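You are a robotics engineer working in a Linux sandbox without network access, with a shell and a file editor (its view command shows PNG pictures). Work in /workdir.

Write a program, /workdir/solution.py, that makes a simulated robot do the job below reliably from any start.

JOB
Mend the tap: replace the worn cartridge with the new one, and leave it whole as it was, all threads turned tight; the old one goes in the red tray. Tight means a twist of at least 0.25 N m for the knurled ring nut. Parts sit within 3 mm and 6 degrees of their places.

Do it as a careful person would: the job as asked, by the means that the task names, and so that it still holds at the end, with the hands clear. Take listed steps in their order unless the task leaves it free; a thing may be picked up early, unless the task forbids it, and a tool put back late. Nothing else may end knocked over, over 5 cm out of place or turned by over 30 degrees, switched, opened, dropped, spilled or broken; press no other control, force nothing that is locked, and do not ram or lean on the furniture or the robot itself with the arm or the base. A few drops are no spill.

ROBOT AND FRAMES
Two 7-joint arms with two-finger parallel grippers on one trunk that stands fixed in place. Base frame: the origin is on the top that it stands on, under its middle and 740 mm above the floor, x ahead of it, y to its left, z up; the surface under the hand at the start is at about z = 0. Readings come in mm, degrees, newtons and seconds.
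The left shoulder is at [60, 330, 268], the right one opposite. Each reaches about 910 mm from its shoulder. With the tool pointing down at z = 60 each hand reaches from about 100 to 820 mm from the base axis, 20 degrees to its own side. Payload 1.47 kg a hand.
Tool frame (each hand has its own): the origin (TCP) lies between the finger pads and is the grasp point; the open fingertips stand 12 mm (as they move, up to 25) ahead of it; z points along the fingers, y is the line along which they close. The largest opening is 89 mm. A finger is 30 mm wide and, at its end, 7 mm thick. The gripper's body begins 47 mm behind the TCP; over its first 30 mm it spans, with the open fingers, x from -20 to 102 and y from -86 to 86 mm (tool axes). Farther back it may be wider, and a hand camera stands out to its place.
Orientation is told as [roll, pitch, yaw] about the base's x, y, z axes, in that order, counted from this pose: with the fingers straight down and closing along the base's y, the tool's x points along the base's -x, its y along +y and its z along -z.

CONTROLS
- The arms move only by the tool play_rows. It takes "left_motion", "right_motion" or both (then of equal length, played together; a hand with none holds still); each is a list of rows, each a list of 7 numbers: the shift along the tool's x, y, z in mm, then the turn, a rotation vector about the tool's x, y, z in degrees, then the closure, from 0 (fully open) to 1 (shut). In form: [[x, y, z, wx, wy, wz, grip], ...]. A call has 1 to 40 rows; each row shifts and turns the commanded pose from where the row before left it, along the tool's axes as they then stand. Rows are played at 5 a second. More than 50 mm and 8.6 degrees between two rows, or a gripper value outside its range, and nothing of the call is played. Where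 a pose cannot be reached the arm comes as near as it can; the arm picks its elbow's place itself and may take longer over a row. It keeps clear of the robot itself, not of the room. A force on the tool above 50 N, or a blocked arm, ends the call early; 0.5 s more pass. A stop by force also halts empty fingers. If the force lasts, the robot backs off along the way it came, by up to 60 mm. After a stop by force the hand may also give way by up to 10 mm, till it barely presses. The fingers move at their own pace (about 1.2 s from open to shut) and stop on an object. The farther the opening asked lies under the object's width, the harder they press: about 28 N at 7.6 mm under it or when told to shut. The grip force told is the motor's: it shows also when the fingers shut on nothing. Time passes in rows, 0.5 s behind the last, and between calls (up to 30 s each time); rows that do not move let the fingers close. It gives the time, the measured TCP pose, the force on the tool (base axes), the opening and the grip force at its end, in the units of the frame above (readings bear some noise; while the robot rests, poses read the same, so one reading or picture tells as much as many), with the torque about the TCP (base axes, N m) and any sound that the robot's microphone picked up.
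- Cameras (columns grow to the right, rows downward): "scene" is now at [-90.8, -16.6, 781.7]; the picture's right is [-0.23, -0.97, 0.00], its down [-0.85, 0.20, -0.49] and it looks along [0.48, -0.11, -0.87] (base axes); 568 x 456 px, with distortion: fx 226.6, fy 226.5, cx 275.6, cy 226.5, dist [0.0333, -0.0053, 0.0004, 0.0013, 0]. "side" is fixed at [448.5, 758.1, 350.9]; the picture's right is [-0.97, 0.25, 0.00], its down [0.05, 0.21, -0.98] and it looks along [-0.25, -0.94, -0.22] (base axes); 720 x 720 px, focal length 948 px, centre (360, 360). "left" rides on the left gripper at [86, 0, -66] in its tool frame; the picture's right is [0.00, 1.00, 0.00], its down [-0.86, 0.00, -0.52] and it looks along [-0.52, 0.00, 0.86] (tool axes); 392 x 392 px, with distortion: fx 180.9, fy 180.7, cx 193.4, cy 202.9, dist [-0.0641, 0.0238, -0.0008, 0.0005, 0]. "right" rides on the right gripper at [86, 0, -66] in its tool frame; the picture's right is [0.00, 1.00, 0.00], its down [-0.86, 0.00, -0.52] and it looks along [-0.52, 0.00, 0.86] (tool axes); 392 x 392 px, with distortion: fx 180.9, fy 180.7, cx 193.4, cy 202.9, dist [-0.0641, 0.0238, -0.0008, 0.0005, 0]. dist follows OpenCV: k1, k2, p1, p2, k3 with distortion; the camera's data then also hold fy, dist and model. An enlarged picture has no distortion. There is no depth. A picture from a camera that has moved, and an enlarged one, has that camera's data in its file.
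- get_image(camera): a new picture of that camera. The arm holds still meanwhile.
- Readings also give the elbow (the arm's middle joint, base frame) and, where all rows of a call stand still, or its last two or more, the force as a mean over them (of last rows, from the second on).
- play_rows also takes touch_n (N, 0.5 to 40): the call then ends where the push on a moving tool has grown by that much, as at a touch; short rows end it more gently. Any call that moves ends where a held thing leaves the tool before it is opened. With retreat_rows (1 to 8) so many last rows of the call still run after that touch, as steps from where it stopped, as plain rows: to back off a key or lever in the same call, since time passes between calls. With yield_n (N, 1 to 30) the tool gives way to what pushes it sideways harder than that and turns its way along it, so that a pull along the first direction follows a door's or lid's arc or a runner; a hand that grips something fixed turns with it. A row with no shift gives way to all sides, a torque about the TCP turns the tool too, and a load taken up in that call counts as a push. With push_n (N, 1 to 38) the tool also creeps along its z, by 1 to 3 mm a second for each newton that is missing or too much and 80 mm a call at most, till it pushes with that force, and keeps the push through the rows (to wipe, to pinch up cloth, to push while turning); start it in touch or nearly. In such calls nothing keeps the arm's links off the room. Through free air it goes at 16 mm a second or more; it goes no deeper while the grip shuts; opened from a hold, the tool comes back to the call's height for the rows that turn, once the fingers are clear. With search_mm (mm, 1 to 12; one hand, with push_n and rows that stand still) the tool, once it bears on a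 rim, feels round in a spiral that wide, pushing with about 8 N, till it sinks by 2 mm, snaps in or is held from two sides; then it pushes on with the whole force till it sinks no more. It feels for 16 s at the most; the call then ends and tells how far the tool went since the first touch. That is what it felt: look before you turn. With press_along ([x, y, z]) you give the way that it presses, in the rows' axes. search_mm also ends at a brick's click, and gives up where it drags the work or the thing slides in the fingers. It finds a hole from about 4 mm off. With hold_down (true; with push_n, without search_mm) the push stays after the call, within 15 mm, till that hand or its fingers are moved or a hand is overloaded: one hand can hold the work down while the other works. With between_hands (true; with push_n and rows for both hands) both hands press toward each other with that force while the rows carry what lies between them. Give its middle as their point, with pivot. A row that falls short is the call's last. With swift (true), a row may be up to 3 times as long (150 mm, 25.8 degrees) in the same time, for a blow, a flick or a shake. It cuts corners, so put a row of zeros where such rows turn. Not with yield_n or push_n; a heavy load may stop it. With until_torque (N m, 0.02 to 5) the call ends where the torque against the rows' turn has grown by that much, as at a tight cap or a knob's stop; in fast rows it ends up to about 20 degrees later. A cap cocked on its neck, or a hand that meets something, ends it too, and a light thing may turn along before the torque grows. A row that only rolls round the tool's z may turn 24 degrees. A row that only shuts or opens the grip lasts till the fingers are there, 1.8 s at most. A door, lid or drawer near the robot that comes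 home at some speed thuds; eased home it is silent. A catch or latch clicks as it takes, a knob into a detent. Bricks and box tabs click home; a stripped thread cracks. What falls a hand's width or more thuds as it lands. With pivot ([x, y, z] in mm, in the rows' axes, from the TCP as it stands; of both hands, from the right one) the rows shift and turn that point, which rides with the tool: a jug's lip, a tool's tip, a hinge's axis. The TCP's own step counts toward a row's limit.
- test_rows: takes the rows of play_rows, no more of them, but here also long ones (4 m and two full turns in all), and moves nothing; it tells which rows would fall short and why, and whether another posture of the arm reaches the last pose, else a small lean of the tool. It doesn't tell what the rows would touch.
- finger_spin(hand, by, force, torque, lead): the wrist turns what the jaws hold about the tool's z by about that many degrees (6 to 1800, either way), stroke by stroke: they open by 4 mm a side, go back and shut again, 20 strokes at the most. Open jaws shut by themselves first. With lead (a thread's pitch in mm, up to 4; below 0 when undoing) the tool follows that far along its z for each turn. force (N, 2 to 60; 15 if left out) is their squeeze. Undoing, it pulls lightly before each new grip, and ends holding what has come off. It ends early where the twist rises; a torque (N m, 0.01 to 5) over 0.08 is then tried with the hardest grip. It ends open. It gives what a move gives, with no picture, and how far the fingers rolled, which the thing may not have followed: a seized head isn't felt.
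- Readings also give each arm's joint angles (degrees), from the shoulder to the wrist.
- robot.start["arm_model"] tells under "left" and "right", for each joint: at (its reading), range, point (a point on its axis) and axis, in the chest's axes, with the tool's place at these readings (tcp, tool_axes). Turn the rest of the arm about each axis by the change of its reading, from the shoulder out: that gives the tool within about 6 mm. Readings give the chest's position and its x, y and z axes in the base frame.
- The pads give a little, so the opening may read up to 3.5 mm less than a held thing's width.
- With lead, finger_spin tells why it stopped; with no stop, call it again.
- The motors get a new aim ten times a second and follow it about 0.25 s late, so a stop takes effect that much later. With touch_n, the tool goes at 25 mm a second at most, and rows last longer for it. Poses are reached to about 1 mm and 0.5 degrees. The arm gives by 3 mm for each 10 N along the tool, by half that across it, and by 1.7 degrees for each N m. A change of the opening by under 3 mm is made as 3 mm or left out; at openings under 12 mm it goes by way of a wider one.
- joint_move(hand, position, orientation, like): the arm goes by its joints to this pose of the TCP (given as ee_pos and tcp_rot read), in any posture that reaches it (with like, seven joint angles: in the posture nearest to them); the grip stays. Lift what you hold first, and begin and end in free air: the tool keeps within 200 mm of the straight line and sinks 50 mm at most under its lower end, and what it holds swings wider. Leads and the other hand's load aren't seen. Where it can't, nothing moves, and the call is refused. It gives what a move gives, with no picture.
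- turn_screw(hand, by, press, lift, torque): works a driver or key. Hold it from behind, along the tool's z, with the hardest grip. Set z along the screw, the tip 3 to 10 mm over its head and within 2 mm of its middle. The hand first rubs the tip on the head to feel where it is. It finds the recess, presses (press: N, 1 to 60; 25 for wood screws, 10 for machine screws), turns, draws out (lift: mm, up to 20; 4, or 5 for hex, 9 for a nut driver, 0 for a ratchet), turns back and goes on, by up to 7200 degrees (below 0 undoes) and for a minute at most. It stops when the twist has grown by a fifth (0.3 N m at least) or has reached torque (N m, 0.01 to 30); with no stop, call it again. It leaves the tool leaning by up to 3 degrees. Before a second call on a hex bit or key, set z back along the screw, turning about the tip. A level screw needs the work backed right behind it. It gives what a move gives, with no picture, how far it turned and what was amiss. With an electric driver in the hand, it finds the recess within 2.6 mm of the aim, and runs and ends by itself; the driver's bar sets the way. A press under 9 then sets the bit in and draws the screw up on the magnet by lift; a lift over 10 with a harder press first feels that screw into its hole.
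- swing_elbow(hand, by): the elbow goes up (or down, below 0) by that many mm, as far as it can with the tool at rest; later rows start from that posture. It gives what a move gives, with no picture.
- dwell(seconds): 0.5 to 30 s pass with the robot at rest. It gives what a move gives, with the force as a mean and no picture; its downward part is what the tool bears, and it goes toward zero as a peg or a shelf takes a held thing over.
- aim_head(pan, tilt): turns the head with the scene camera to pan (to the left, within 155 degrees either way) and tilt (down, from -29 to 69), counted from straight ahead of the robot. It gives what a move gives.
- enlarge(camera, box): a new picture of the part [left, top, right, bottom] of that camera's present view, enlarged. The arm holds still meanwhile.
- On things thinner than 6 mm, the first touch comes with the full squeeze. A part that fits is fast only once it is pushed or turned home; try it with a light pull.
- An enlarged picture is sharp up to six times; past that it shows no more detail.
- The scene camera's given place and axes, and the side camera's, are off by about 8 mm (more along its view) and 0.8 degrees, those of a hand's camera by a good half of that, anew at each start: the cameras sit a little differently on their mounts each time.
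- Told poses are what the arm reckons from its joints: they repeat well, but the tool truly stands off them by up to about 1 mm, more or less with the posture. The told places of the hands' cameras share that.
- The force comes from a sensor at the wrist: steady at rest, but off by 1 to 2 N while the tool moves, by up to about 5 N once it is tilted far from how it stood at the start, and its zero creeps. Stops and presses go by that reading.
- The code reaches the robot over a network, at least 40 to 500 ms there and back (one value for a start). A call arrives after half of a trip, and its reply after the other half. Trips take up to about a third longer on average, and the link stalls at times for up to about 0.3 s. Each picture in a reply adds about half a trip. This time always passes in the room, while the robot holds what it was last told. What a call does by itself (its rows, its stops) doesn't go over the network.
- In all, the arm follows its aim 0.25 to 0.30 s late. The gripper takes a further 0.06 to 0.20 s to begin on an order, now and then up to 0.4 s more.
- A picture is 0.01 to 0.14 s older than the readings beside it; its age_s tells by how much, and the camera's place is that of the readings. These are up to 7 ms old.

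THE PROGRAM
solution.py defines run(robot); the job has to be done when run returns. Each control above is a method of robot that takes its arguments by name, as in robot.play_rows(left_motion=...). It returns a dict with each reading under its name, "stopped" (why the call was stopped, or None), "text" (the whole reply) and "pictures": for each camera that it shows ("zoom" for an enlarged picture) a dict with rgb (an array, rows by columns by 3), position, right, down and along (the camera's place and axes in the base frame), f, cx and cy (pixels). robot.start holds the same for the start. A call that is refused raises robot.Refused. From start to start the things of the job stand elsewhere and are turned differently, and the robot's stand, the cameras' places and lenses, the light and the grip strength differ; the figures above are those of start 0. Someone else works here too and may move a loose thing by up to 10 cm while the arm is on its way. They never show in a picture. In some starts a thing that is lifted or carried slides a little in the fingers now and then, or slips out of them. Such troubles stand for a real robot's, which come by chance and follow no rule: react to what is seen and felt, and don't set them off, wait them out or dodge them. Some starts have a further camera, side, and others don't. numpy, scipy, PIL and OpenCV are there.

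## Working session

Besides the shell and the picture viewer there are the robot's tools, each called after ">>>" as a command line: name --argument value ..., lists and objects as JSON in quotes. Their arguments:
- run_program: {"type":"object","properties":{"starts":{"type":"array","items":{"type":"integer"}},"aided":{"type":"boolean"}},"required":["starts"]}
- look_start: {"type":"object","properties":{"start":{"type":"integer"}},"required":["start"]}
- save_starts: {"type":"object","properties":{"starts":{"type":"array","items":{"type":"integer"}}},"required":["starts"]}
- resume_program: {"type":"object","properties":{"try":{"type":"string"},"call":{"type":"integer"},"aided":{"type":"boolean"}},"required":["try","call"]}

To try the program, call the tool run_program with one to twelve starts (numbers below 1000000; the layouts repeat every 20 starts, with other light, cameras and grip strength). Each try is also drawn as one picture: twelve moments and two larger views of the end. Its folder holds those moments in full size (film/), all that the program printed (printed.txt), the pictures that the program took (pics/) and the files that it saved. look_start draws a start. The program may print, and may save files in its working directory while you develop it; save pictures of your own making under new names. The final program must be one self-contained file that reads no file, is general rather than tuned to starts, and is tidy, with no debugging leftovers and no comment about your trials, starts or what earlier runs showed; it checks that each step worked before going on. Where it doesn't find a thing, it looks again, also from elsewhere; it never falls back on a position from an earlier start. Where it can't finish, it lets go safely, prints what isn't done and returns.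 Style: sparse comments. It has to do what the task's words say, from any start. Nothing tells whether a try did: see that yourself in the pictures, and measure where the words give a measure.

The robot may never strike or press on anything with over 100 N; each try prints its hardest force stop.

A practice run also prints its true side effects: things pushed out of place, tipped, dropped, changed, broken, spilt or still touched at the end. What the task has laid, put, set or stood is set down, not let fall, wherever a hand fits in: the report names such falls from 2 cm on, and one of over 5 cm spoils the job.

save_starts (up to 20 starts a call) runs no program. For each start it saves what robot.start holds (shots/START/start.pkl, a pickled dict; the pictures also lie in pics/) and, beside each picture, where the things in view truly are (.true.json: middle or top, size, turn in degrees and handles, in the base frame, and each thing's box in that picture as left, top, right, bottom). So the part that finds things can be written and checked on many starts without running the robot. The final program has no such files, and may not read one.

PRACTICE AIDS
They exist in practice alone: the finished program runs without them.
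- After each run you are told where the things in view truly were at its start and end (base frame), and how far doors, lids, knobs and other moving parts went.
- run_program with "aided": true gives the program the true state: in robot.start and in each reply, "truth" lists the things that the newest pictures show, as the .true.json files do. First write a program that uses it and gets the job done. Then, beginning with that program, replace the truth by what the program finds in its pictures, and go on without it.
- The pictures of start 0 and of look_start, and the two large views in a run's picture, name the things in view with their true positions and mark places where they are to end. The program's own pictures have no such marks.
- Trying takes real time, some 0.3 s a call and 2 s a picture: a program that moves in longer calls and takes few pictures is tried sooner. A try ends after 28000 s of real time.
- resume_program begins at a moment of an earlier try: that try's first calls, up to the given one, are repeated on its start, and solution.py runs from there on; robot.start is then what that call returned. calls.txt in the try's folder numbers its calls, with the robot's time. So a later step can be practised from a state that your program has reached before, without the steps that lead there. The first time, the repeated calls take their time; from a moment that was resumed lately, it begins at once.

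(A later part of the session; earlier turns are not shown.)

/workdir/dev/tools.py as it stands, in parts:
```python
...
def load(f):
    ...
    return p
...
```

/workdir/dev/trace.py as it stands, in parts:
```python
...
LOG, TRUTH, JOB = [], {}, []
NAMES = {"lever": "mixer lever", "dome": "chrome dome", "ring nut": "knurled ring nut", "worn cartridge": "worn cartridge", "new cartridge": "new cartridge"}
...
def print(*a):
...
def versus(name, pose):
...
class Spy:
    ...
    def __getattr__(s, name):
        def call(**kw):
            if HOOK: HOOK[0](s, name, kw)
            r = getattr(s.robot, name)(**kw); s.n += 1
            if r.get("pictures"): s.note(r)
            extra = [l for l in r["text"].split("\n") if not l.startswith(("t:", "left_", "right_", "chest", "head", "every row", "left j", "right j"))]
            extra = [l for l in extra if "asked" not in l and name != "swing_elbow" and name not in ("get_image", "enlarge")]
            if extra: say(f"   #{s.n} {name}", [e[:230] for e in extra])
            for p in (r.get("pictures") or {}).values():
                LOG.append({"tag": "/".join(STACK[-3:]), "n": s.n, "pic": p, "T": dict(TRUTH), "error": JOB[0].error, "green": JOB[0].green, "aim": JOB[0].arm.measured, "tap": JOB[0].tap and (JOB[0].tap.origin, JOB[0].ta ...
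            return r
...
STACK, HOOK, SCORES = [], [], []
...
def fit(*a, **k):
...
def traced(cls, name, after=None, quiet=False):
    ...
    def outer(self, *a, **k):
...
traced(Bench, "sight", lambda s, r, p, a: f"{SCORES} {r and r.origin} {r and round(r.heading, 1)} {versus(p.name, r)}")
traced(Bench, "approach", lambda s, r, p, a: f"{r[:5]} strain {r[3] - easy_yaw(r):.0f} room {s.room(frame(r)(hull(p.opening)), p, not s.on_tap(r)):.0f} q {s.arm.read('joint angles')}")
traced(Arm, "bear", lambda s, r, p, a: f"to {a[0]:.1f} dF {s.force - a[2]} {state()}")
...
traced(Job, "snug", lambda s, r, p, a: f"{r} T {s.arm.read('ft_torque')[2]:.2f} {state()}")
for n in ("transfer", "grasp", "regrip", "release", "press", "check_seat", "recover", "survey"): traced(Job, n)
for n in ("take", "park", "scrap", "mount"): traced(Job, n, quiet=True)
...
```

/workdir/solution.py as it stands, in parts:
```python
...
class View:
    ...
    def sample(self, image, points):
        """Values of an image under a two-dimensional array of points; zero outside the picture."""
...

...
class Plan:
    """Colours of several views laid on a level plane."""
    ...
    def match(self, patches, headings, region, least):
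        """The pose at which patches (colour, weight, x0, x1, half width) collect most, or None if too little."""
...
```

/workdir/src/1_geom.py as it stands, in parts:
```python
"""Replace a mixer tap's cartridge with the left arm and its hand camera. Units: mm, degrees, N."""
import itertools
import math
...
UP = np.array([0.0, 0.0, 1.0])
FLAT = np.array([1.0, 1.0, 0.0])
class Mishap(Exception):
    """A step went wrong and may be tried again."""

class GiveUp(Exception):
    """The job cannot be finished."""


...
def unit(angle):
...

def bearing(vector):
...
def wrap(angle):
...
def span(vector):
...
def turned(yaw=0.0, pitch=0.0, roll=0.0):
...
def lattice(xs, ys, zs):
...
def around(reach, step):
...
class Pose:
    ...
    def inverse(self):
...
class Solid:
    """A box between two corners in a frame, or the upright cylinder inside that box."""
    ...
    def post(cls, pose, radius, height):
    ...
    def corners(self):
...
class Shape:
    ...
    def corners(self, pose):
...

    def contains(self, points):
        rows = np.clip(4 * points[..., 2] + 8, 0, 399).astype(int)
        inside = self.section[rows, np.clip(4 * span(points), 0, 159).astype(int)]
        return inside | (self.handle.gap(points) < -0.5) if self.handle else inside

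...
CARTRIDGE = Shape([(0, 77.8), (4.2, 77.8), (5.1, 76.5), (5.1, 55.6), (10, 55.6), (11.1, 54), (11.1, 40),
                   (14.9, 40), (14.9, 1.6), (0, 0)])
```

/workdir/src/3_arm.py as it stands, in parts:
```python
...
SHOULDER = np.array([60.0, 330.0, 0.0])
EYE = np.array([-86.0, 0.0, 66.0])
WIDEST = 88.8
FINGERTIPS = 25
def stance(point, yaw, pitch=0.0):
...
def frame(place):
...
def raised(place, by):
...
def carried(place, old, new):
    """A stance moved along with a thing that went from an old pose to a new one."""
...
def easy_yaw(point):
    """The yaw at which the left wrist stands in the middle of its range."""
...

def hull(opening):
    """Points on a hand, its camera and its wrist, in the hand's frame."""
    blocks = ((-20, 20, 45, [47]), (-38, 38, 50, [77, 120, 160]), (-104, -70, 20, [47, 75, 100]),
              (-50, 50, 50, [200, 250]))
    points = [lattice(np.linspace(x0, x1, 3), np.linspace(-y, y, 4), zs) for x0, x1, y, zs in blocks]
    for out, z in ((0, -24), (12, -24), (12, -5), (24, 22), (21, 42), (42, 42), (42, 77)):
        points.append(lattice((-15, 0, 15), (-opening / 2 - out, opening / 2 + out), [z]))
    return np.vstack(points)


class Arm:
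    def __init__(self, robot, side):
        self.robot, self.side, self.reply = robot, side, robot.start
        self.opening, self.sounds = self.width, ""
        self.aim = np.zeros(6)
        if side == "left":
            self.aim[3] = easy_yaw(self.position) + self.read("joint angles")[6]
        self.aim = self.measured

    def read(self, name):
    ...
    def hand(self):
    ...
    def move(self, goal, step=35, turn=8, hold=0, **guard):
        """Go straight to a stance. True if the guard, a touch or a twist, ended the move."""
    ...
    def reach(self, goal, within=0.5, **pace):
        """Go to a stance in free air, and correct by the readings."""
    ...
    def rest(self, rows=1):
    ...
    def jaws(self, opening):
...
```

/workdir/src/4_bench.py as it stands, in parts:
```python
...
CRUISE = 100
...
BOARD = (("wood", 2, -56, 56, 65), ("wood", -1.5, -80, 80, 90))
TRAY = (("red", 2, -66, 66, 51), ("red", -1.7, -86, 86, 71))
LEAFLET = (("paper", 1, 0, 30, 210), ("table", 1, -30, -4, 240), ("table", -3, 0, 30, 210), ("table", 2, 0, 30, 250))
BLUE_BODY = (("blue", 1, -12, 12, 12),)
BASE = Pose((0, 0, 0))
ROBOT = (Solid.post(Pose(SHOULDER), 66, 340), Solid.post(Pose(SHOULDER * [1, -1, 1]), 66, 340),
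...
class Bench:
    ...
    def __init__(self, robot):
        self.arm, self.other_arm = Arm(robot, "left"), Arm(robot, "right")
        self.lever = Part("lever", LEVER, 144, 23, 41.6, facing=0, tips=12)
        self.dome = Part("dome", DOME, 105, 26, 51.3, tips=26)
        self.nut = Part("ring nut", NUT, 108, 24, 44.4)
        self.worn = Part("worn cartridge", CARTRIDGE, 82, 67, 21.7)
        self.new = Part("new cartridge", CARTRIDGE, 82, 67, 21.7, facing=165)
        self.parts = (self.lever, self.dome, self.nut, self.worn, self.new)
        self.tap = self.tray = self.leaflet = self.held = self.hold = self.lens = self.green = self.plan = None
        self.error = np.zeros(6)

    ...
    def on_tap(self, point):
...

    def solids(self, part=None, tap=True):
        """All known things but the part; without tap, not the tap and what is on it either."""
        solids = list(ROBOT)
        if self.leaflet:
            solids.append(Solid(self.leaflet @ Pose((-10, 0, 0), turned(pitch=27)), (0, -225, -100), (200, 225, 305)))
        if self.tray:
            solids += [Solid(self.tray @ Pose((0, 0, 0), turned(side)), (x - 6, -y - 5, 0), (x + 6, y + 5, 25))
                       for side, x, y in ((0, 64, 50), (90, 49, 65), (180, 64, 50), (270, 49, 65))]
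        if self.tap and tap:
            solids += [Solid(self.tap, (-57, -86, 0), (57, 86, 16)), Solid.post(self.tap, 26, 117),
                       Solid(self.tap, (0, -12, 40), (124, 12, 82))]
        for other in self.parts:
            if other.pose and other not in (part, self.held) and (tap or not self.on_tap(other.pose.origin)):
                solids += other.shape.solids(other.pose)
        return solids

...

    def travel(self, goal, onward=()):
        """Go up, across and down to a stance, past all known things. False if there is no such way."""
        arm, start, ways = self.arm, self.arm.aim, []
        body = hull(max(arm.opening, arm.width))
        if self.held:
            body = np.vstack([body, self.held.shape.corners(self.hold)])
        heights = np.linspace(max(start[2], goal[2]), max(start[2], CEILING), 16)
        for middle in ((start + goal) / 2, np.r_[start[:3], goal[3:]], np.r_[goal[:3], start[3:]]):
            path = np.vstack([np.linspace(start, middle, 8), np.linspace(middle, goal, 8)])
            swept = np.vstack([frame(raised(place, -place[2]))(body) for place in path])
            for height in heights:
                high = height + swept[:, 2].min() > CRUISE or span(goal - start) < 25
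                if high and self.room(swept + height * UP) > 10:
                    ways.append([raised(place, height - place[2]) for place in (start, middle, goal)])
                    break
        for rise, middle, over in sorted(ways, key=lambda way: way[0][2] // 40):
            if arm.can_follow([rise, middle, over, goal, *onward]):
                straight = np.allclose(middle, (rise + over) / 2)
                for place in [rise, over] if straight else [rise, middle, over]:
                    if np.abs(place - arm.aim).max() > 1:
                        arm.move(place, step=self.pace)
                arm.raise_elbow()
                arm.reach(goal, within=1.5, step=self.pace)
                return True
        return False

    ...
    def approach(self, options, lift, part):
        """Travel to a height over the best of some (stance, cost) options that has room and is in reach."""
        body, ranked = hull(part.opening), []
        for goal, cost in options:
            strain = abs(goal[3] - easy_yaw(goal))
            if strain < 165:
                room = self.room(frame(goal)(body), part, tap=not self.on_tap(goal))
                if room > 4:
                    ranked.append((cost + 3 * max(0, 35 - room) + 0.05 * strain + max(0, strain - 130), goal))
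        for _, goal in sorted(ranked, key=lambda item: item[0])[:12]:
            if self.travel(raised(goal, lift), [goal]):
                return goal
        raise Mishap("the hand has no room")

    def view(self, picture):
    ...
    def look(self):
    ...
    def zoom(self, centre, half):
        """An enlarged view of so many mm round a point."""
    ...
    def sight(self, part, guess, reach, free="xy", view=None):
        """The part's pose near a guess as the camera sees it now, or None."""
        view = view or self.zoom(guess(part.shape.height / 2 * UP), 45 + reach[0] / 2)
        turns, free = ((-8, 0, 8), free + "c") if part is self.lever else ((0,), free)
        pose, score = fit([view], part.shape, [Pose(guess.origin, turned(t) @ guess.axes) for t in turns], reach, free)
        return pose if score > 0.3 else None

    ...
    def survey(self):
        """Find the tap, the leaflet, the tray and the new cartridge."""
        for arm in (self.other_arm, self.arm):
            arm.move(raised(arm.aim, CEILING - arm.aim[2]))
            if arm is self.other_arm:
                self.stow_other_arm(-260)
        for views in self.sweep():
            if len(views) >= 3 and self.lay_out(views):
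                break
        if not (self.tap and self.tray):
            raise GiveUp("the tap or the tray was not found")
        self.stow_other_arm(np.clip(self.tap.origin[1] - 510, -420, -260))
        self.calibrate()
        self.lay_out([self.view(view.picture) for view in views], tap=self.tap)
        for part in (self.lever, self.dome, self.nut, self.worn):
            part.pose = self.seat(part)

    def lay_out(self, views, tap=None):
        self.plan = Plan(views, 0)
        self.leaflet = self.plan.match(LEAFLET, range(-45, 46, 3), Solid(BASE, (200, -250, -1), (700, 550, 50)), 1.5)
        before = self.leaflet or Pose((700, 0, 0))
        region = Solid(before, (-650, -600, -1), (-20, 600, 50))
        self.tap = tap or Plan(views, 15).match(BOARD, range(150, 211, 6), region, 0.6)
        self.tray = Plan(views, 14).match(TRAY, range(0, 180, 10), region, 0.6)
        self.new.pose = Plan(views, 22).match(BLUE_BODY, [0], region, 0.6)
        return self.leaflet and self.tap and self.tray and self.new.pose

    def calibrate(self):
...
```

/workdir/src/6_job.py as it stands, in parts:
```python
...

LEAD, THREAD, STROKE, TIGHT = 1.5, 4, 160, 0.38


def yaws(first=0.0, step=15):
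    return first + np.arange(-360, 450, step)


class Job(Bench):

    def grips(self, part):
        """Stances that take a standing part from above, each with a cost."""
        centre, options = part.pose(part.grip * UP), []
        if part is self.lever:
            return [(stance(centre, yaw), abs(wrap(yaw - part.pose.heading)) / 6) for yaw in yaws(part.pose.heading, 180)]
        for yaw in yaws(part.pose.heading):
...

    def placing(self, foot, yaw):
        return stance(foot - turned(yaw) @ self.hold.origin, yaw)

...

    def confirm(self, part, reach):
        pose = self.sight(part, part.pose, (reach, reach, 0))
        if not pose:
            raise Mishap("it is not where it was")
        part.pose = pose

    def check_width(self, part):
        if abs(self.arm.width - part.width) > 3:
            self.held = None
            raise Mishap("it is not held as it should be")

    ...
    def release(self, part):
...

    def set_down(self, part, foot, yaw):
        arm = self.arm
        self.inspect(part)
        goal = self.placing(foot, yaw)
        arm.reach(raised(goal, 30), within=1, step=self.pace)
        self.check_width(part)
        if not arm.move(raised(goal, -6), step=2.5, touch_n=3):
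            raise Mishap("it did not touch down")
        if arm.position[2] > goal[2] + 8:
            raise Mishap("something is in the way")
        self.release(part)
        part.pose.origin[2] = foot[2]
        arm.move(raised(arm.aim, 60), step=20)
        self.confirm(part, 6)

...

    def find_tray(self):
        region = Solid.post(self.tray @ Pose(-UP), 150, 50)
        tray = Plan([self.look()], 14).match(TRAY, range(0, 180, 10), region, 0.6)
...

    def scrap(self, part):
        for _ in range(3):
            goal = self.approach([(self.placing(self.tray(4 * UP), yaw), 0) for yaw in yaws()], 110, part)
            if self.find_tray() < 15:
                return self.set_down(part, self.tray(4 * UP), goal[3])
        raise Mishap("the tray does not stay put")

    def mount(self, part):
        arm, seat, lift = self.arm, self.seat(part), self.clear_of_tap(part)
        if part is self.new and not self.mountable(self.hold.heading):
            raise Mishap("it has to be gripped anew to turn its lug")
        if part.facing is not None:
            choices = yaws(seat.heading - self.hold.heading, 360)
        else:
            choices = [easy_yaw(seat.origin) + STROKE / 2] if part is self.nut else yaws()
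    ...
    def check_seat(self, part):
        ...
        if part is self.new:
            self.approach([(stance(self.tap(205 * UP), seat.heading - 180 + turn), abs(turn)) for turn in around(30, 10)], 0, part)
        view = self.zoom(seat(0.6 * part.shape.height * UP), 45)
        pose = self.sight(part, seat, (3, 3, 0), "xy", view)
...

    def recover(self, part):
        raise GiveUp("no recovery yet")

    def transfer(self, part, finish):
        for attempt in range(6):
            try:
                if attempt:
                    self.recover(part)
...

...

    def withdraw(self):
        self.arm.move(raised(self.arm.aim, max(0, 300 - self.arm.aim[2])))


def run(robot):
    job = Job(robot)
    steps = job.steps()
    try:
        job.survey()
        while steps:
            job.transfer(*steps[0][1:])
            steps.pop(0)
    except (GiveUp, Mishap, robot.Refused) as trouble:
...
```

View /workdir/runs/019_start8/film.png

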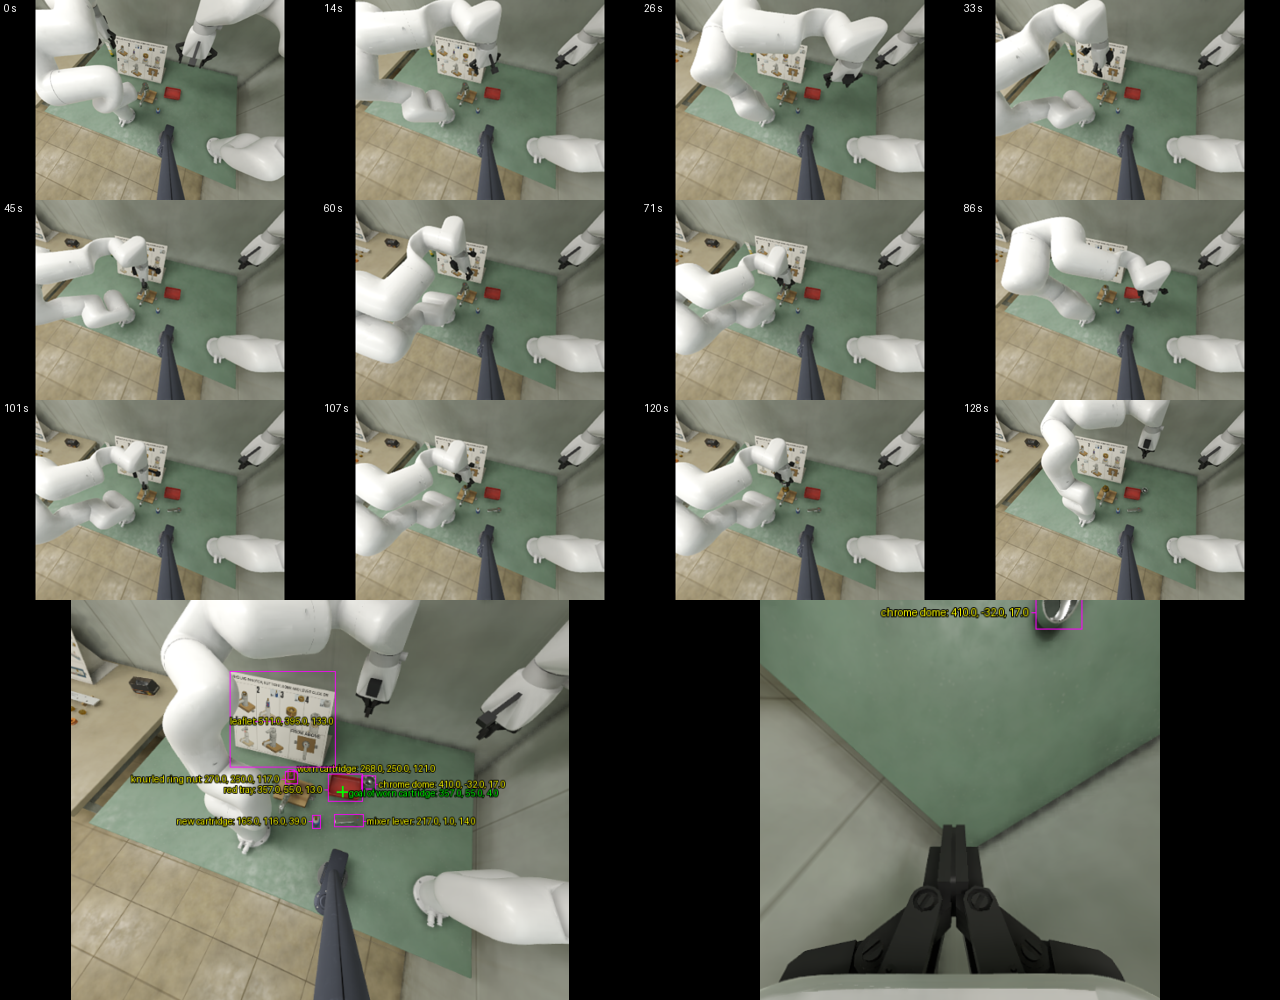

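```bash
cd /workdir && grep -H "left the tool" runs/01[3-9]*/log.txt runs/013_start2/printed.txt | cut -c1-190; grep -v "joints allow" runs/018_start11/log.txt | tail -12 | cut -c1-200; python3 - <<'E'
import pickle
L=pickle.load(open('runs/019_start8/log.pkl','rb'))
print(L[-1]['T']['chrome dome'])
E
grep -v "joints allow" runs/019_start8/log.txt | tail -12 | cut -c1-200
```

```text
runs/014_start10/log.txt:!!LOST mixer lever: t=65.0 pos=[219.7 199.3 197.8] rpy=[-0.1  0.1  0.2] cz=197.8 F=[-0.1 -0.1  0.2] T=[ 0.02 -0.02 -0.01] w=9.2 gf=1.7  ['stopped in row 3 (left hand
runs/014_start10/log.txt:!!travel: t=225.1 pos=[258.  178.  141.4] rpy=[ 1.3 -1.  10.9] cz=141.4 F=[ 1.2 -0.4  0.5] T=[ 0.07 -0.1  -0.03] w=26.4 gf=0.8  ["left hand out of reach, approached 
runs/014_start3/log.txt:!!travel: t=439.7 pos=[222.8 119.2 165.3] rpy=[ 1.1 -1.2  3.8] cz=165.3 F=[-0.7 -0.9  0. ] T=[ 0.11 -0.09 -0.01] w=33.8 gf=0.1  ["left hand out of reach, approached a
runs/014_start5/log.txt:!!short: t=212.3 pos=[205.2 151.7 144.4] rpy=[ 0.   0.  10.2] cz=144.4 F=[2.5 0.9 0.8] T=[ 0.03  0.05 -0.02] w=11.7 gf=2.0  ['left hand out of reach, approached as fa
runs/014_start7/log.txt:!!LOST worn cartridge: t=247.4 pos=[160.5 149.4 161.3] rpy=[ 3.7  1.  -9.6] cz=161.3 F=[ 0.6 14.9  5.5] T=[ 0.32 -0.1   0.06] w=20.3 gf=27.6  ['stops so far: 1, the h
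runs/014_start8/log.txt:!!travel: t=91.9 pos=[228.8  29.3 209.9] rpy=[ 0.2 -0.2  0.2] cz=209.9 F=[-0.3  0.1  0.2] T=[-0.02 -0.03 -0.01] w=31.3 gf=1.0  ['heard: thud', 'stopped in row 7 (left
runs/015_start8/log.txt:!!travel: t=94.5 pos=[216.6  50.5 211.3] rpy=[  0.   -0.1 125.7] cz=211.3 F=[-0.3  0.1 -0.1] T=[-0.03 -0.02 -0.01] w=31.9 gf=1.4  ['heard: thud', 'stopped in row 8 (l
runs/015_start8/log.txt:!!LOST chrome dome: t=94.5 pos=[216.6  50.5 211.3] rpy=[  0.   -0.1 125.7] cz=211.3 F=[-0.3  0.1 -0.1] T=[-0.03 -0.02 -0.01] w=31.9 gf=1.4  ['heard: thud', 'stopped i
runs/016_start14/log.txt:!!LOST knurled ring nut: t=352.0 pos=[449.6   7.5  60.7] rpy=[ -0.3   0.2 139.9] cz=60.7 F=[-0.3 -0.1 -0.4] T=[ 0.01 -0.04  0.  ] w=23.0 gf=1.6  ['stopped in row 1 (
runs/018_start11/log.txt:   #382 play_rows ["left joints allow a turn about the tool's z of: [230.0, -220.0]", 'stopped in row 3 (left hand): the held thing left the tool; the commanded pose
runs/018_start11/log.txt:    press RAISED Mishap('stopped in row 3 (left hand): the held thing left the tool; the commanded pose is now the measured one') #382 t=598 at [270.  100.4 172.8 13
runs/018_start11/log.txt:!! dome: stopped in row 3 (left hand): the held thing left the tool; the commanded pose is now the measured one
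runs/019_start6/log.txt:   #277 play_rows ['stopped in row 5 (left hand): the held thing left the tool; the commanded pose is now the measured one']
runs/019_start6/log.txt:  take RAISED Mishap('stopped in row 5 (left hand): the held thing left the tool; the commanded pose is now the measured one') #277 t=394 at [199.8 -50.2  53.8  95.1 
runs/019_start6/log.txt:!! ring nut: stopped in row 5 (left hand): the held thing left the tool; the commanded pose is now the measured one
runs/019_start8/log.txt:   #99 play_rows ['heard: thud', 'stopped in row 4 (left hand): the held thing left the tool; the commanded pose is now the measured one']
runs/019_start8/log.txt:    approach RAISED Mishap('stopped in row 4 (left hand): the held thing left the tool; the commanded pose is now the measured one') #99 t=127 at [490.5  49.7 148.1 1
runs/019_start8/log.txt:!! dome: stopped in row 4 (left hand): the held thing left the tool; the commanded pose is now the measured one
runs/019_start9/log.txt:   #257 play_rows ['stopped in row 3 (left hand): the held thing left the tool; the commanded pose is now the measured one']
runs/013_start2/printed.txt:press chrome dome k=7 peak=25.2 moved=-1.7: t=527.1 pos=[171.3 200.6 162.5] rpy=[0.  0.  0.1] cz=162.5 F=[0.2 0.4 1.1] T=[-0.01  0.03 -0.02] w=26.4 gf=0.0  ['hear
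    inspect dome hold [ -0.1   0.2 -26.3] 45.3 err [ 0.1 -1.  -0.2] 
    approach dome [270.5 100.2 131.3 135.    0. ] strain 3 room 111 q [ 59.5 -30.7 -11.  149.5  -6.3  60.7   8.2] 
      sight dome [np.float64(0.61)] [270.4  99.6 174.8] -179.5 err [ 1.4 -1.4  0.8] 
      sight dome [np.float64(0.55)] [269.8 100.3 173.9] -179.5 err [ 0.8 -0.7 -0.1] 
    inspect dome hold [  0.1  -0.1 -26.3] 45.3 err [ 0.8 -0.7 -0.1] 
    bear  to 131.3 dF [-3.9  5.2 18.1] #366 t=575 at [270.8  98.8 132.3 134.7  -0.1] F=[-3.9  5.5 18.4] w=52.4 
    release dome #368 t=578 at [270.7  99.  132.4 134.7  -0.3] F=[-0.1  0.2  0.5] w=70.5 
      bear  to 158.9 dF [-7.8  7.1 29.9] #381 t=597 at [270.2 100.1 163.1 134.9   0.2] F=[-8.1  7.4 30.4] w=24.8 
    press RAISED Mishap('stopped in row 3 (left hand): the held thing left the tool; the commanded pose is now the measured one') #382 t=598 at [270.  100.4 172.8 135.    0.3] F=[-0.1  0.5  0.5] w=25.
!! dome: stopped in row 3 (left hand): the held thing left the tool; the commanded pose is now the measured one
  recover RAISED GiveUp('no recovery yet') #382 t=598 at [270.  100.4 172.8 135.    0.3] F=[-0.1  0.5  0.5] w=25.9 []
!! Stopped: no recovery yet. Not done: snap the dome on, snap the lever on.
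{'name': 'chrome dome', 'centre': [271.0, 250.0, 191.0], 'size': [51.0, 51.0, 33.0], 'yaw': -90.0, 'tilt': 0, 'foot_top_z': [174.0, 207.0]}
      approach dome [270.5 249.6 131.  165.1   0. ] strain 6 room 108 q [  5.5 -53.5  14.1 163.   11.7  70.1  -5. ] 
    grasp dome #90 t=113 at [270.3 249.8 131.5 165.2   0.1] F=[4.  2.7 0.6] w=52.5 
   #94 play_rows ['heard: pop']
    bear  to 139.5 dF [-0.2  0.1 -0.5] #94 t=118 at [271.8 249.2 139.7 165.2   0.1] F=[-0.2  0.4  0.2] w=52.5 
      sight dome [0.63] [272.2 249.  174.6] -179.9 err [ 1.2 -1.   0.6] 
      sight dome [0.63] [271.9 249.1 174.2] -179.9 err [ 0.9 -0.9  0.2] 
    inspect dome hold [ -0.5   0.  -26.5] 14.9 err [ 0.9 -0.9  0.2] 
   #99 play_rows ['heard: thud', 'stopped in row 4 (left hand): the held thing left the tool; the commanded pose is now the measured one']
    approach RAISED Mishap('stopped in row 4 (left hand): the held thing left the tool; the commanded pose is now the measured one') #99 t=127 at [490.5  49.7 148.1 177.   -0.3] F=[0.3 0.7 0.5] w=14.1
!! dome: stopped in row 4 (left hand): the held thing left the tool; the commanded pose is now the measured one
  recover RAISED GiveUp('no recovery yet') #99 t=127 at [490.5  49.7 148.1 177.   -0.3] F=[0.3 0.7 0.5] w=14.1 []
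!! Stopped: no recovery yet. Not done: take the dome off, unscrew the ring nut, put the worn cartridge in the tray, fit the new cartridge, tighten the ring nut, snap the dome on, snap the lever on.
```

```bash
cd /workdir && python3 - <<'E'
import re
def sub(f, a, b, n=1):
    s=open(f).read(); assert s.count(a)>=1, (f,a); s=s.replace(a,b) if n==0 else s.replace(a,b,n); open(f,'w').write(s)
sub('src/1_geom.py','''class GiveUp(Exception):''','''class NoRoom(Mishap):
    """The hand cannot get to a place."""


class GiveUp(Exception):''')
sub('src/1_geom.py','''    def contains(self, points):''','''    def laid(self, point, axes):
        """The pose in which the part, so turned, rests with its middle over a point."""
        lowest = self.corners(Pose((0, 0, 0), axes))[:, 2].min()
        return Pose(point - self.height / 2 * axes[:, 2] * FLAT - lowest * UP, axes)

    def middle(self, pose):
        return pose(self.height / 2 * UP)

    def contains(self, points):''')
sub('src/3_arm.py','self.opening, self.sounds = self.width, ""','self.opening, self.sounds = min(self.width, WIDEST), ""')
sub('src/3_arm.py','''def hull(opening):
    """Points on a hand, its camera and its wrist, in the hand's frame."""
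    blocks = ((-20, 20, 45, [47]), (-38, 38, 50, [77, 120, 160]), (-104, -70, 20, [47, 75, 100]),
              (-50, 50, 50, [200, 250]))
''','''def yaws(first=0.0, step=15):
    return first + np.arange(-360, 450, step)


@functools.lru_cache
def hull(opening, bent=False):
    """Points on a hand, its camera and its wrist, in the hand's frame. A bent wrist takes more room."""
    wrist = 90 if bent else 50
    blocks = ((-20, 20, 45, [47]), (-38, 38, 50, [77, 120, 160]), (-104, -70, 20, [47, 75, 100]),
              (-wrist, wrist, wrist, [200, 250, 300] if bent else [200, 250]))
''')
sub('src/1_geom.py','import itertools','import functools\nimport itertools')

f='src/4_bench.py'
sub(f,'''BASE = Pose((0, 0, 0))''','''BOARD_TOP, TRAY_FLOOR = 15, 4
BASE = Pose((0, 0, 0))''')
sub(f,'''self.lens = self.green = self.plan = None''','''self.lens = self.green = None''')
sub(f,'''    def solids(self, part=None, tap=True):''','''    def floor(self, points):
        """Height of the surface under points: the board, the tray or the table."""
        on_board = (np.abs(self.tap.inverse()(points))[..., :2] < (57, 66)).all(-1)
        in_tray = (np.abs(self.tray.inverse()(points))[..., :2] < (62, 47)).all(-1)
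        return BOARD_TOP * on_board + TRAY_FLOOR * in_tray

    def solids(self, part=None, tap=True):''')
sub(f,'''            solids += [Solid(self.tap, (-57, -86, 0), (57, 86, 16)), Solid.post(self.tap, 26, 117),
                       Solid(self.tap, (0, -12, 40), (124, 12, 82))]''','''            solids += [Solid(self.tap, (-57, -66, 0), (57, 66, 10)), Solid(self.tap, (-12, -86, 0), (12, 86, 10)),
                       Solid.post(self.tap, 26, 117), Solid(self.tap, (0, -12, 40), (124, 12, 82))]''')
sub(f,'''        body = hull(max(arm.opening, arm.width))
''','''        body = hull(round(max(arm.opening, arm.width)), max(abs(start[4]), abs(goal[4])) > 25)
''')
sub(f,'''                high = height + swept[:, 2].min() > CRUISE or span(goal - start) < 25
''','''                high = height + swept[:, 2].min() > (CRUISE if span(goal - start) > 25 else 20)
''')
sub(f,'''        body, ranked = hull(part.opening), []
        for goal, cost in options:
            strain = abs(goal[3] - easy_yaw(goal))
            if strain < 165:
                room = self.room(frame(goal)(body), part, tap=not self.on_tap(goal))
                if room > 4:
                    ranked.append((cost + 3 * max(0, 35 - room) + 0.05 * strain + max(0, strain - 130), goal))
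        for _, goal in sorted(ranked, key=lambda item: item[0])[:12]:
            if self.travel(raised(goal, lift), [goal]):
                return goal
        raise Mishap("the hand has no room")
''','''        options = [(goal, cost) for goal, cost in options if abs(goal[3] - easy_yaw(goal)) < 165]
        ranked = []
        for goal, cost in options:
            strain, room = abs(goal[3] - easy_yaw(goal)), self.hand_room(goal, part)
            if room > 3:
                ranked.append((cost + 3 * max(0, 25 - room) + 0.05 * strain + max(0, strain - 130), goal))
        for _, goal in sorted(ranked, key=lambda item: item[0])[:25]:
            if self.travel(raised(goal, lift), [goal]):
                return goal
        raise NoRoom("the hand has no room")
''')
sub(f,'''    def travel(self, goal, onward=()):''','''    def hand_room(self, place, part):
        return self.room(frame(place)(hull(part.opening, abs(place[4]) > 25)), part, tap=not self.on_tap(place))

    def travel(self, goal, onward=()):''')
sub(f,'''        view = view or self.zoom(guess(part.shape.height / 2 * UP), 45 + reach[0] / 2)''','''        view = view or self.zoom(part.shape.middle(guess), 45 + reach[0] / 2)''')
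sub(f,'''        self.lay_out([self.view(view.picture) for view in views], tap=self.tap)
        for part in (self.lever, self.dome, self.nut, self.worn):
            part.pose = self.seat(part)

    def lay_out(self, views, tap=None):
        self.plan = Plan(views, 0)
        self.leaflet = self.plan.match(LEAFLET, range(-45, 46, 3), Solid(BASE, (200, -250, -1), (700, 550, 50)), 1.5)
        before = self.leaflet or Pose((700, 0, 0))
        region = Solid(before, (-650, -600, -1), (-20, 600, 50))
        self.tap = tap or Plan(views, 15).match(BOARD, range(150, 211, 6), region, 0.6)
        self.tray = Plan(views, 14).match(TRAY, range(0, 180, 10), region, 0.6)
        self.new.pose = Plan(views, 22).match(BLUE_BODY, [0], region, 0.6)
        return self.leaflet and self.tap and self.tray and self.new.pose
''','''        self.lay_out([self.view(view.picture) for view in views], tap=self.tap)
        for part in (self.lever, self.dome, self.nut, self.worn):
            part.pose = self.seat(part)

    def lay_out(self, views, tap=None):
        region = Solid(BASE, (200, -250, -1), (700, 550, 50))
        self.leaflet = Plan(views, 0).match(LEAFLET, range(-45, 46, 3), region, 1.5) or self.leaflet
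        region = Solid(self.leaflet or Pose((700, 0, 0)), (-650, -600, -1), (-20, 600, 50))
        self.tap = tap or Plan(views, BOARD_TOP).match(BOARD, range(150, 211, 6), region, 0.6)
        self.tray = Plan(views, 14).match(TRAY, range(0, 180, 10), region, 0.6) or self.tray
        self.new.pose = Plan(views, 22).match(BLUE_BODY, [0], region, 0.3) or self.new.pose
        return self.leaflet and self.tap and self.tray and self.new.pose
''')
E
cat > src/5_search.py <<'E'


# Finding a part that has fallen or has been moved

class Finder(Bench):

    def overlook(self, point, part, not_from=None):
        """Go to where the camera has a clear view of a place on the bench."""
        options = []
        for height, yaw in itertools.product((200, 290), easy_yaw(point) + around(150, 30)):
            goal = stance(point * FLAT + height * UP, yaw)
            room = self.room(np.linspace(frame(goal)(EYE), point * FLAT + 45 * UP, 30), part)
            alike = not_from is not None and abs(wrap(yaw - not_from)) < 80
            options.append((goal, 0.1 * height + 4 * max(0, 30 - room) + 80 * alike))
        return self.approach(options, 0, part)

    def resting(self, shape, point):
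        """The poses in which a part can lie at a point."""
        headings = range(0, 360, 15)
        if shape.handle:
            turns = [turned(heading, 0, roll) for heading in headings for roll in (0, 90, 180, 270)]
        else:
            turns = [turned(), turned(0, 180), *(turned(heading, 90) for heading in headings)]
        return [shape.laid(point * FLAT + self.floor(point) * UP, axes) for axes in turns]

    def identify(self, point, wanted):
        """Which loose part lies near a point, judged from two sides. Its pose is brought up to date."""
        views = [self.zoom(point + 15 * UP, 75)]
        self.overlook(point, wanted, not_from=self.arm.aim[3])
        views.append(self.zoom(point + 15 * UP, 75))
        best = (0.3, None, None)
        for part in self.parts:
            if part is wanted or (part.pose and part.pose.origin[2] < 60):
                pose, score = fit(views, part.shape, self.resting(part.shape, point), (30, 30, 0), "xyc")
                body = pose(lattice([0], [0], range(8, 36, 4)))[None]
                blue = np.mean([view.sample(view.colour("blue"), body) for view in views]) > 0.3
                if score > best[0] and (part.shape is not CARTRIDGE or blue == (part is self.new)):
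                    best = score, part, pose
        if best[1]:
            best[1].pose = best[2]
        return best[1]

    def left_on_tap(self, part):
        """Whether the part sits on or over its seat."""
        seat = self.seat(part)
        self.approach([(stance(self.tap(230 * UP), yaw), 0) for yaw in yaws()], 0, part)
        guesses = [seat @ Pose(9 * UP, turned(turn)) for turn in (range(0, 360, 15) if part is self.lever else [0])]
        view = self.zoom(part.shape.middle(guesses[0]), 70)
        pose, score = fit([view], part.shape, guesses, (0, 0, 21), "zc" if part is self.lever else "z")
        if score > 0.35 and pose.origin[2] > part.seat - 3:
            part.pose = pose
        return part.pose is not None

    def search(self, part):
        """Look for a part wherever the bench has not yet been seen bare, nearest to its last place first."""
        hint, part.pose = part.shape.middle(part.pose or self.tap), None
        if span(hint - self.tap.origin) < 70 and self.left_on_tap(part):
            return
        cells = Plan([], 0).points
        floor = self.floor(cells)
        cells = cells + floor[..., None] * UP
        distance = span(cells - SHOULDER)
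        unclear = (distance > 170) & (distance < 720) & (cells[..., 0] > 40)
        unclear &= self.room((cells * FLAT + 22 * UP)[..., None, :], part) > 0
        point = hint
        for _ in range(30):
            try:
                self.overlook(point, part)
                view = self.look()
                for colour, height in (("table", 0), ("wood", BOARD_TOP), ("red", TRAY_FLOOR)):
                    bare = ndimage.binary_erosion(view.colour(colour), iterations=2)
                    unclear &= (view.sample(bare, cells) < 0.5) | (floor != height)
                near = ndimage.binary_opening(unclear, np.ones((3, 3))) & (span(cells - point) < 40)
                if near.sum() > 25:
                    point = cells[near].mean(0)
                    if self.identify(point, part) is part:
                        return
            except NoRoom:
                pass
            unclear &= span(cells - point) > 25
            solid, wide = (ndimage.uniform_filter(np.float32(unclear), size) for size in (6, 30))
            cost = np.where(solid > 0.7, span(cells - hint) + 400 * wide, np.inf)
            if np.isinf(cost.min()):
                break
            point = cells.reshape(-1, 3)[cost.argmin()]
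        if not self.left_on_tap(part):
            raise GiveUp(f"the {part.name} was not found")
E
python3 - <<'E'
def sub(f, a, b, n=1):
    s=open(f).read(); assert s.count(a)>=1, (f,a); s=s.replace(a,b,n); open(f,'w').write(s)
def between(f, a, b, new):
    s=open(f).read(); i=s.index(a); j=s.index(b,i); open(f,'w').write(s[:i]+new+s[j:])
f='/workdir/src/6_job.py'
sub(f,'''LEAD, THREAD, STROKE, TIGHT = 1.5, 4, 160, 0.38


def yaws(first=0.0, step=15):
    return first + np.arange(-360, 450, step)


class Job(Bench):
''','''LEAD, THREAD, STROKE, TIGHT = 1.5, 4, 160, 0.38
LOW_PITCH = 58


class Job(Finder):
''')
between(f,'    def placing(self','    def confirm(','''    def righting(self, part, pose):
        """Stances from which a quarter turn of the hand brings a fallen part nearer to standing."""
        middle, axis = part.shape.middle(pose), pose.axes[:, 2]
        base = middle * FLAT + (self.floor(middle) + 27.5) * UP
        if pose.tilt > 135:
            return [stance(base + (31 - part.shape.radius) * unit(yaw), yaw, LOW_PITCH)
                    for yaw in easy_yaw(middle) + around(60, 15)]
        return [stance(base + (31 - part.shape.height / 2) * axis, yaw, LOW_PITCH) for yaw in yaws(bearing(axis), 360)
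                if abs(yaw - easy_yaw(middle)) < 70]

    def awkward_grips(self, part):
        """Stances that take a part which lies or stands in a tight place, each with a cost."""
        pose, middle = part.pose, part.shape.middle(part.pose)
        lying = 45 < pose.tilt < 135
        if part.shape.handle:
            choices = yaws(pose.heading, 180)
        else:
            choices = yaws(bearing(pose.axes[:, 2]), 180 if lying else 15)
        height = max(self.floor(middle) + FINGERTIPS + 3, middle[2] + 10)
        aim = pose(part.grip * UP) if pose.tilt < 45 and part.shape is CARTRIDGE else middle * FLAT + height * UP
        if lying and part.shape is CARTRIDGE:
            aim = aim - 12 * pose.axes[:, 2]
        options = [(stance(aim + 8 * math.sin(math.radians(pitch)) * unit(yaw), yaw, pitch), 70 + abs(pitch))
                   for yaw in choices for pitch in (0, 20, -20, 35)]
        return options + [(goal, 0) for goal in self.righting(part, pose) if pose.tilt > 45]

    def placing(self, foot, yaw):
        """The stance that brings the held part down on a point, standing if the hand can lean so far."""
        x, _, z = self.hold.axes[:, 2]
        pitch = (40 - math.degrees(math.atan2(x, z))) % 90 - 40
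        pose = frame(stance((0, 0, 0), yaw, pitch)) @ self.hold
        return stance(foot - self.held.shape.middle(pose) * FLAT + pose.origin * FLAT * 0
                      - self.held.shape.corners(pose)[:, 2].min() * UP, yaw, pitch)

    def grasp(self, part, grips):
        arm = self.arm
        arm.opening = part.opening
        for _ in range(3):
            expected = part.pose
            goal = self.approach(grips(part), 60, part)
            if self.on_tap(expected.origin) or abs(goal[4]) > 25:
                break
            self.confirm(part, 20)
            goal = carried(goal, expected, part.pose)
            if span(part.pose.origin - expected.origin) < 6:
                break
        arm.reach(raised(goal, 60))
        if arm.move(goal, step=15, touch_n=6):
            raise Mishap("the hand met something")
        arm.reach(goal)
        zero = arm.force
        arm.jaws(0)
        self.held, self.hold = part, arm.hand.inverse() @ part.pose
        return zero

''')
sub(f,' + pose.origin * FLAT * 0\n                      - self.held','\n                      - self.held')
sub(f,'''        if abs(self.arm.width - part.width) > 3:
            self.held = None
            raise''','''        if abs(self.arm.width - part.width) > 3:
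            raise''')
sub(f,'''        if not pose:
            self.held = None
            raise Mishap("it does not sit right in the hand")''','''        if not pose:
            raise Mishap("it does not sit right in the hand")''')
between(f,'    def set_down(self','    def find_tray(','''    def set_down(self, part, goal):
        arm = self.arm
        arm.reach(raised(goal, 30), within=1, step=self.pace)
        if not arm.move(raised(goal, -8), step=2.5, touch_n=3) or arm.width < 3:
            raise Mishap("it did not touch down")
        self.release(part)
        middle = part.shape.middle(part.pose)
        part.pose = part.shape.laid(middle * FLAT + self.floor(middle) * UP, part.pose.axes)
        arm.move(raised(arm.aim, 60), step=20)

    def spots(self, part):
        """Free places on the table within easy reach, nearest to the tap first."""
        points = lattice(range(140, 600, 25), range(-250, 400, 25), [0])
        distance = span(points - SHOULDER)
        points = points[(distance > 240) & (distance < 640) & (span(points) > 190)
                        & (span(points * [1, -1, 1] - SHOULDER) > 260)]
        points = points[self.room(points[:, None] + np.outer(range(10, 90, 20), UP), part) > 55]
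        return points[np.argsort(span(points - self.tap.origin))]

    def parking_cost(self, part, goal):
        pose = frame(goal) @ self.hold
        cost = 0.2 * span(goal - stance(self.tap.origin, 0)) + 3 * max(0, 40 - self.room(part.shape.corners(pose), part))
        if pose.tilt > 45:
            rooms = [self.hand_room(place, part) - 0.5 * abs(place[3] - easy_yaw(place)) for place in self.righting(part, pose)]
            return cost + 3 * max(0, 25 - max(rooms, default=-100)) + 2 * max(0, 480 - span(goal[:3] - SHOULDER))
        return cost + (0 if part.facing is None else 0.2 * abs(wrap(pose.heading - part.facing - easy_yaw(goal))))

    def park(self, part):
        spots = self.spots(part)
        for _ in range(5):
            goals = [self.placing(spot, yaw) for spot in spots[:90] for yaw in easy_yaw(spot) + around(150, 30)]
            goal = self.approach([(goal, self.parking_cost(part, goal)) for goal in goals], 90, part)
            ground = Pose(goal[:3] * FLAT, turned(goal[3]))(lattice(around(25, 5), around(45, 5), [0]))
            view = self.look()
            if view.sample(view.colour("table"), ground[None]).mean() > 0.85:
                self.set_down(part, goal)
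                return self.confirm(part, 10)
            spots = spots[span(spots - goal[:3]) > 60]
        raise NoRoom("there is no free place for it")

''')
between(f,'    def scrap(self','    def mount(','''    def scrap(self, part):
        for _ in range(3):
            options = []
            for offset in lattice((-30, 0, 30), (-18, 0, 18), [TRAY_FLOOR]):
                spot = self.tray(offset)
                cost = span(offset) + max(0, 230 - span(spot * [1, -1, 1] - SHOULDER))
                options += [(self.placing(spot, yaw), cost) for yaw in easy_yaw(spot) + around(150, 30)]
            goal = self.approach(options, 110, part)
            if self.find_tray() < 10:
                self.set_down(part, goal)
                return self.confirm(part, 10)
        raise Mishap("the tray does not stay put")

''')
sub(f,'''            self.approach([(stance(self.tap(205 * UP), seat.heading - 180 + turn), abs(turn)) for turn in around(30, 10)], 0, part)
''','''            self.approach([(stance(self.tap(205 * UP), yaw), abs(wrap(yaw - seat.heading - 180))) for yaw in yaws()], 0, part)
''')
between(f,'    def recover(self','    def transfer(','''    def free_hand(self):
        """Let go of what is still held, where it rests or else on the table, and raise the hand."""
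        arm, part = self.arm, self.held
        arm.aim = arm.measured
        arm.rest(8)
        if part:
            pose = arm.hand @ self.hold
            ground = part.seat if self.on_tap(pose.origin) else self.floor(pose.origin)
            if arm.width > 3 and part.shape.corners(pose)[:, 2].min() > ground + 8:
                return self.park(part)
            self.release(part)
        arm.move(raised(arm.aim, max(0, 205 - arm.aim[2])), step=20)

    def retrieve(self, part):
        """Stand a part on its foot where the hand can take it from above."""
        for _ in range(6):
            if part.pose.tilt < 45 and max(self.hand_room(goal, part) for goal, _ in self.grips(part)) > 3:
                return
            self.grasp(part, self.awkward_grips)
            self.arm.move(raised(self.arm.aim, 40), step=7)
            self.park(part)
        raise Mishap("it will not stand")

    def recover(self, part):
        self.free_hand()
        self.search(part)
        self.retrieve(part)

''')
sub(f,'''        for attempt in range(6):
            try:
                if attempt:''','''        for attempt in range(8):
            try:
                if attempt or not part.pose:''')
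between(f,'    def withdraw(self','def run(','''    def withdraw(self):
        arm = self.arm
        try:
            self.free_hand()
        except (Mishap, arm.robot.Refused):
            if self.held:
                arm.move(raised(arm.aim, FINGERTIPS - arm.aim[2]), step=5, touch_n=3)
                self.release(self.held)
        arm.move(raised(arm.aim, max(0, 300 - arm.aim[2])))


''')
f='/workdir/dev/trace.py'
sub(f,'''extra = [l for l in extra if "asked" not in l''','''extra = [l for l in extra if "joints allow" not in l and "asked" not in l''')
sub(f,'''room {s.room(frame(r)(hull(p.opening)), p, not s.on_tap(r)):.0f} q''','''room {s.hand_room(r, p):.0f} q''')
sub(f,'''for n in ("transfer",''','''traced(Finder, "identify", lambda s, r, p, a: f"at {a[0]} {SCORES} -> {r and r.name} {r and (r.shape.middle(r.pose), round(r.pose.tilt), round(bearing(r.pose.axes[:, 2])))} {r and versus(r.name, r.pose)}")
traced(Finder, "left_on_tap", lambda s, r, p, a: f"{r} {SCORES} {r and p.pose.origin} {TRUTH.get(NAMES[p.name])}")
traced(Finder, "search", lambda s, r, p, a: f"{TRUTH.get(NAMES[p.name])}")
for n in ("transfer", "retrieve", "free_hand",''')
E
./mk dev/trace.py && wc solution.py
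```

```text
 1242  6892 58531 solution.py
```

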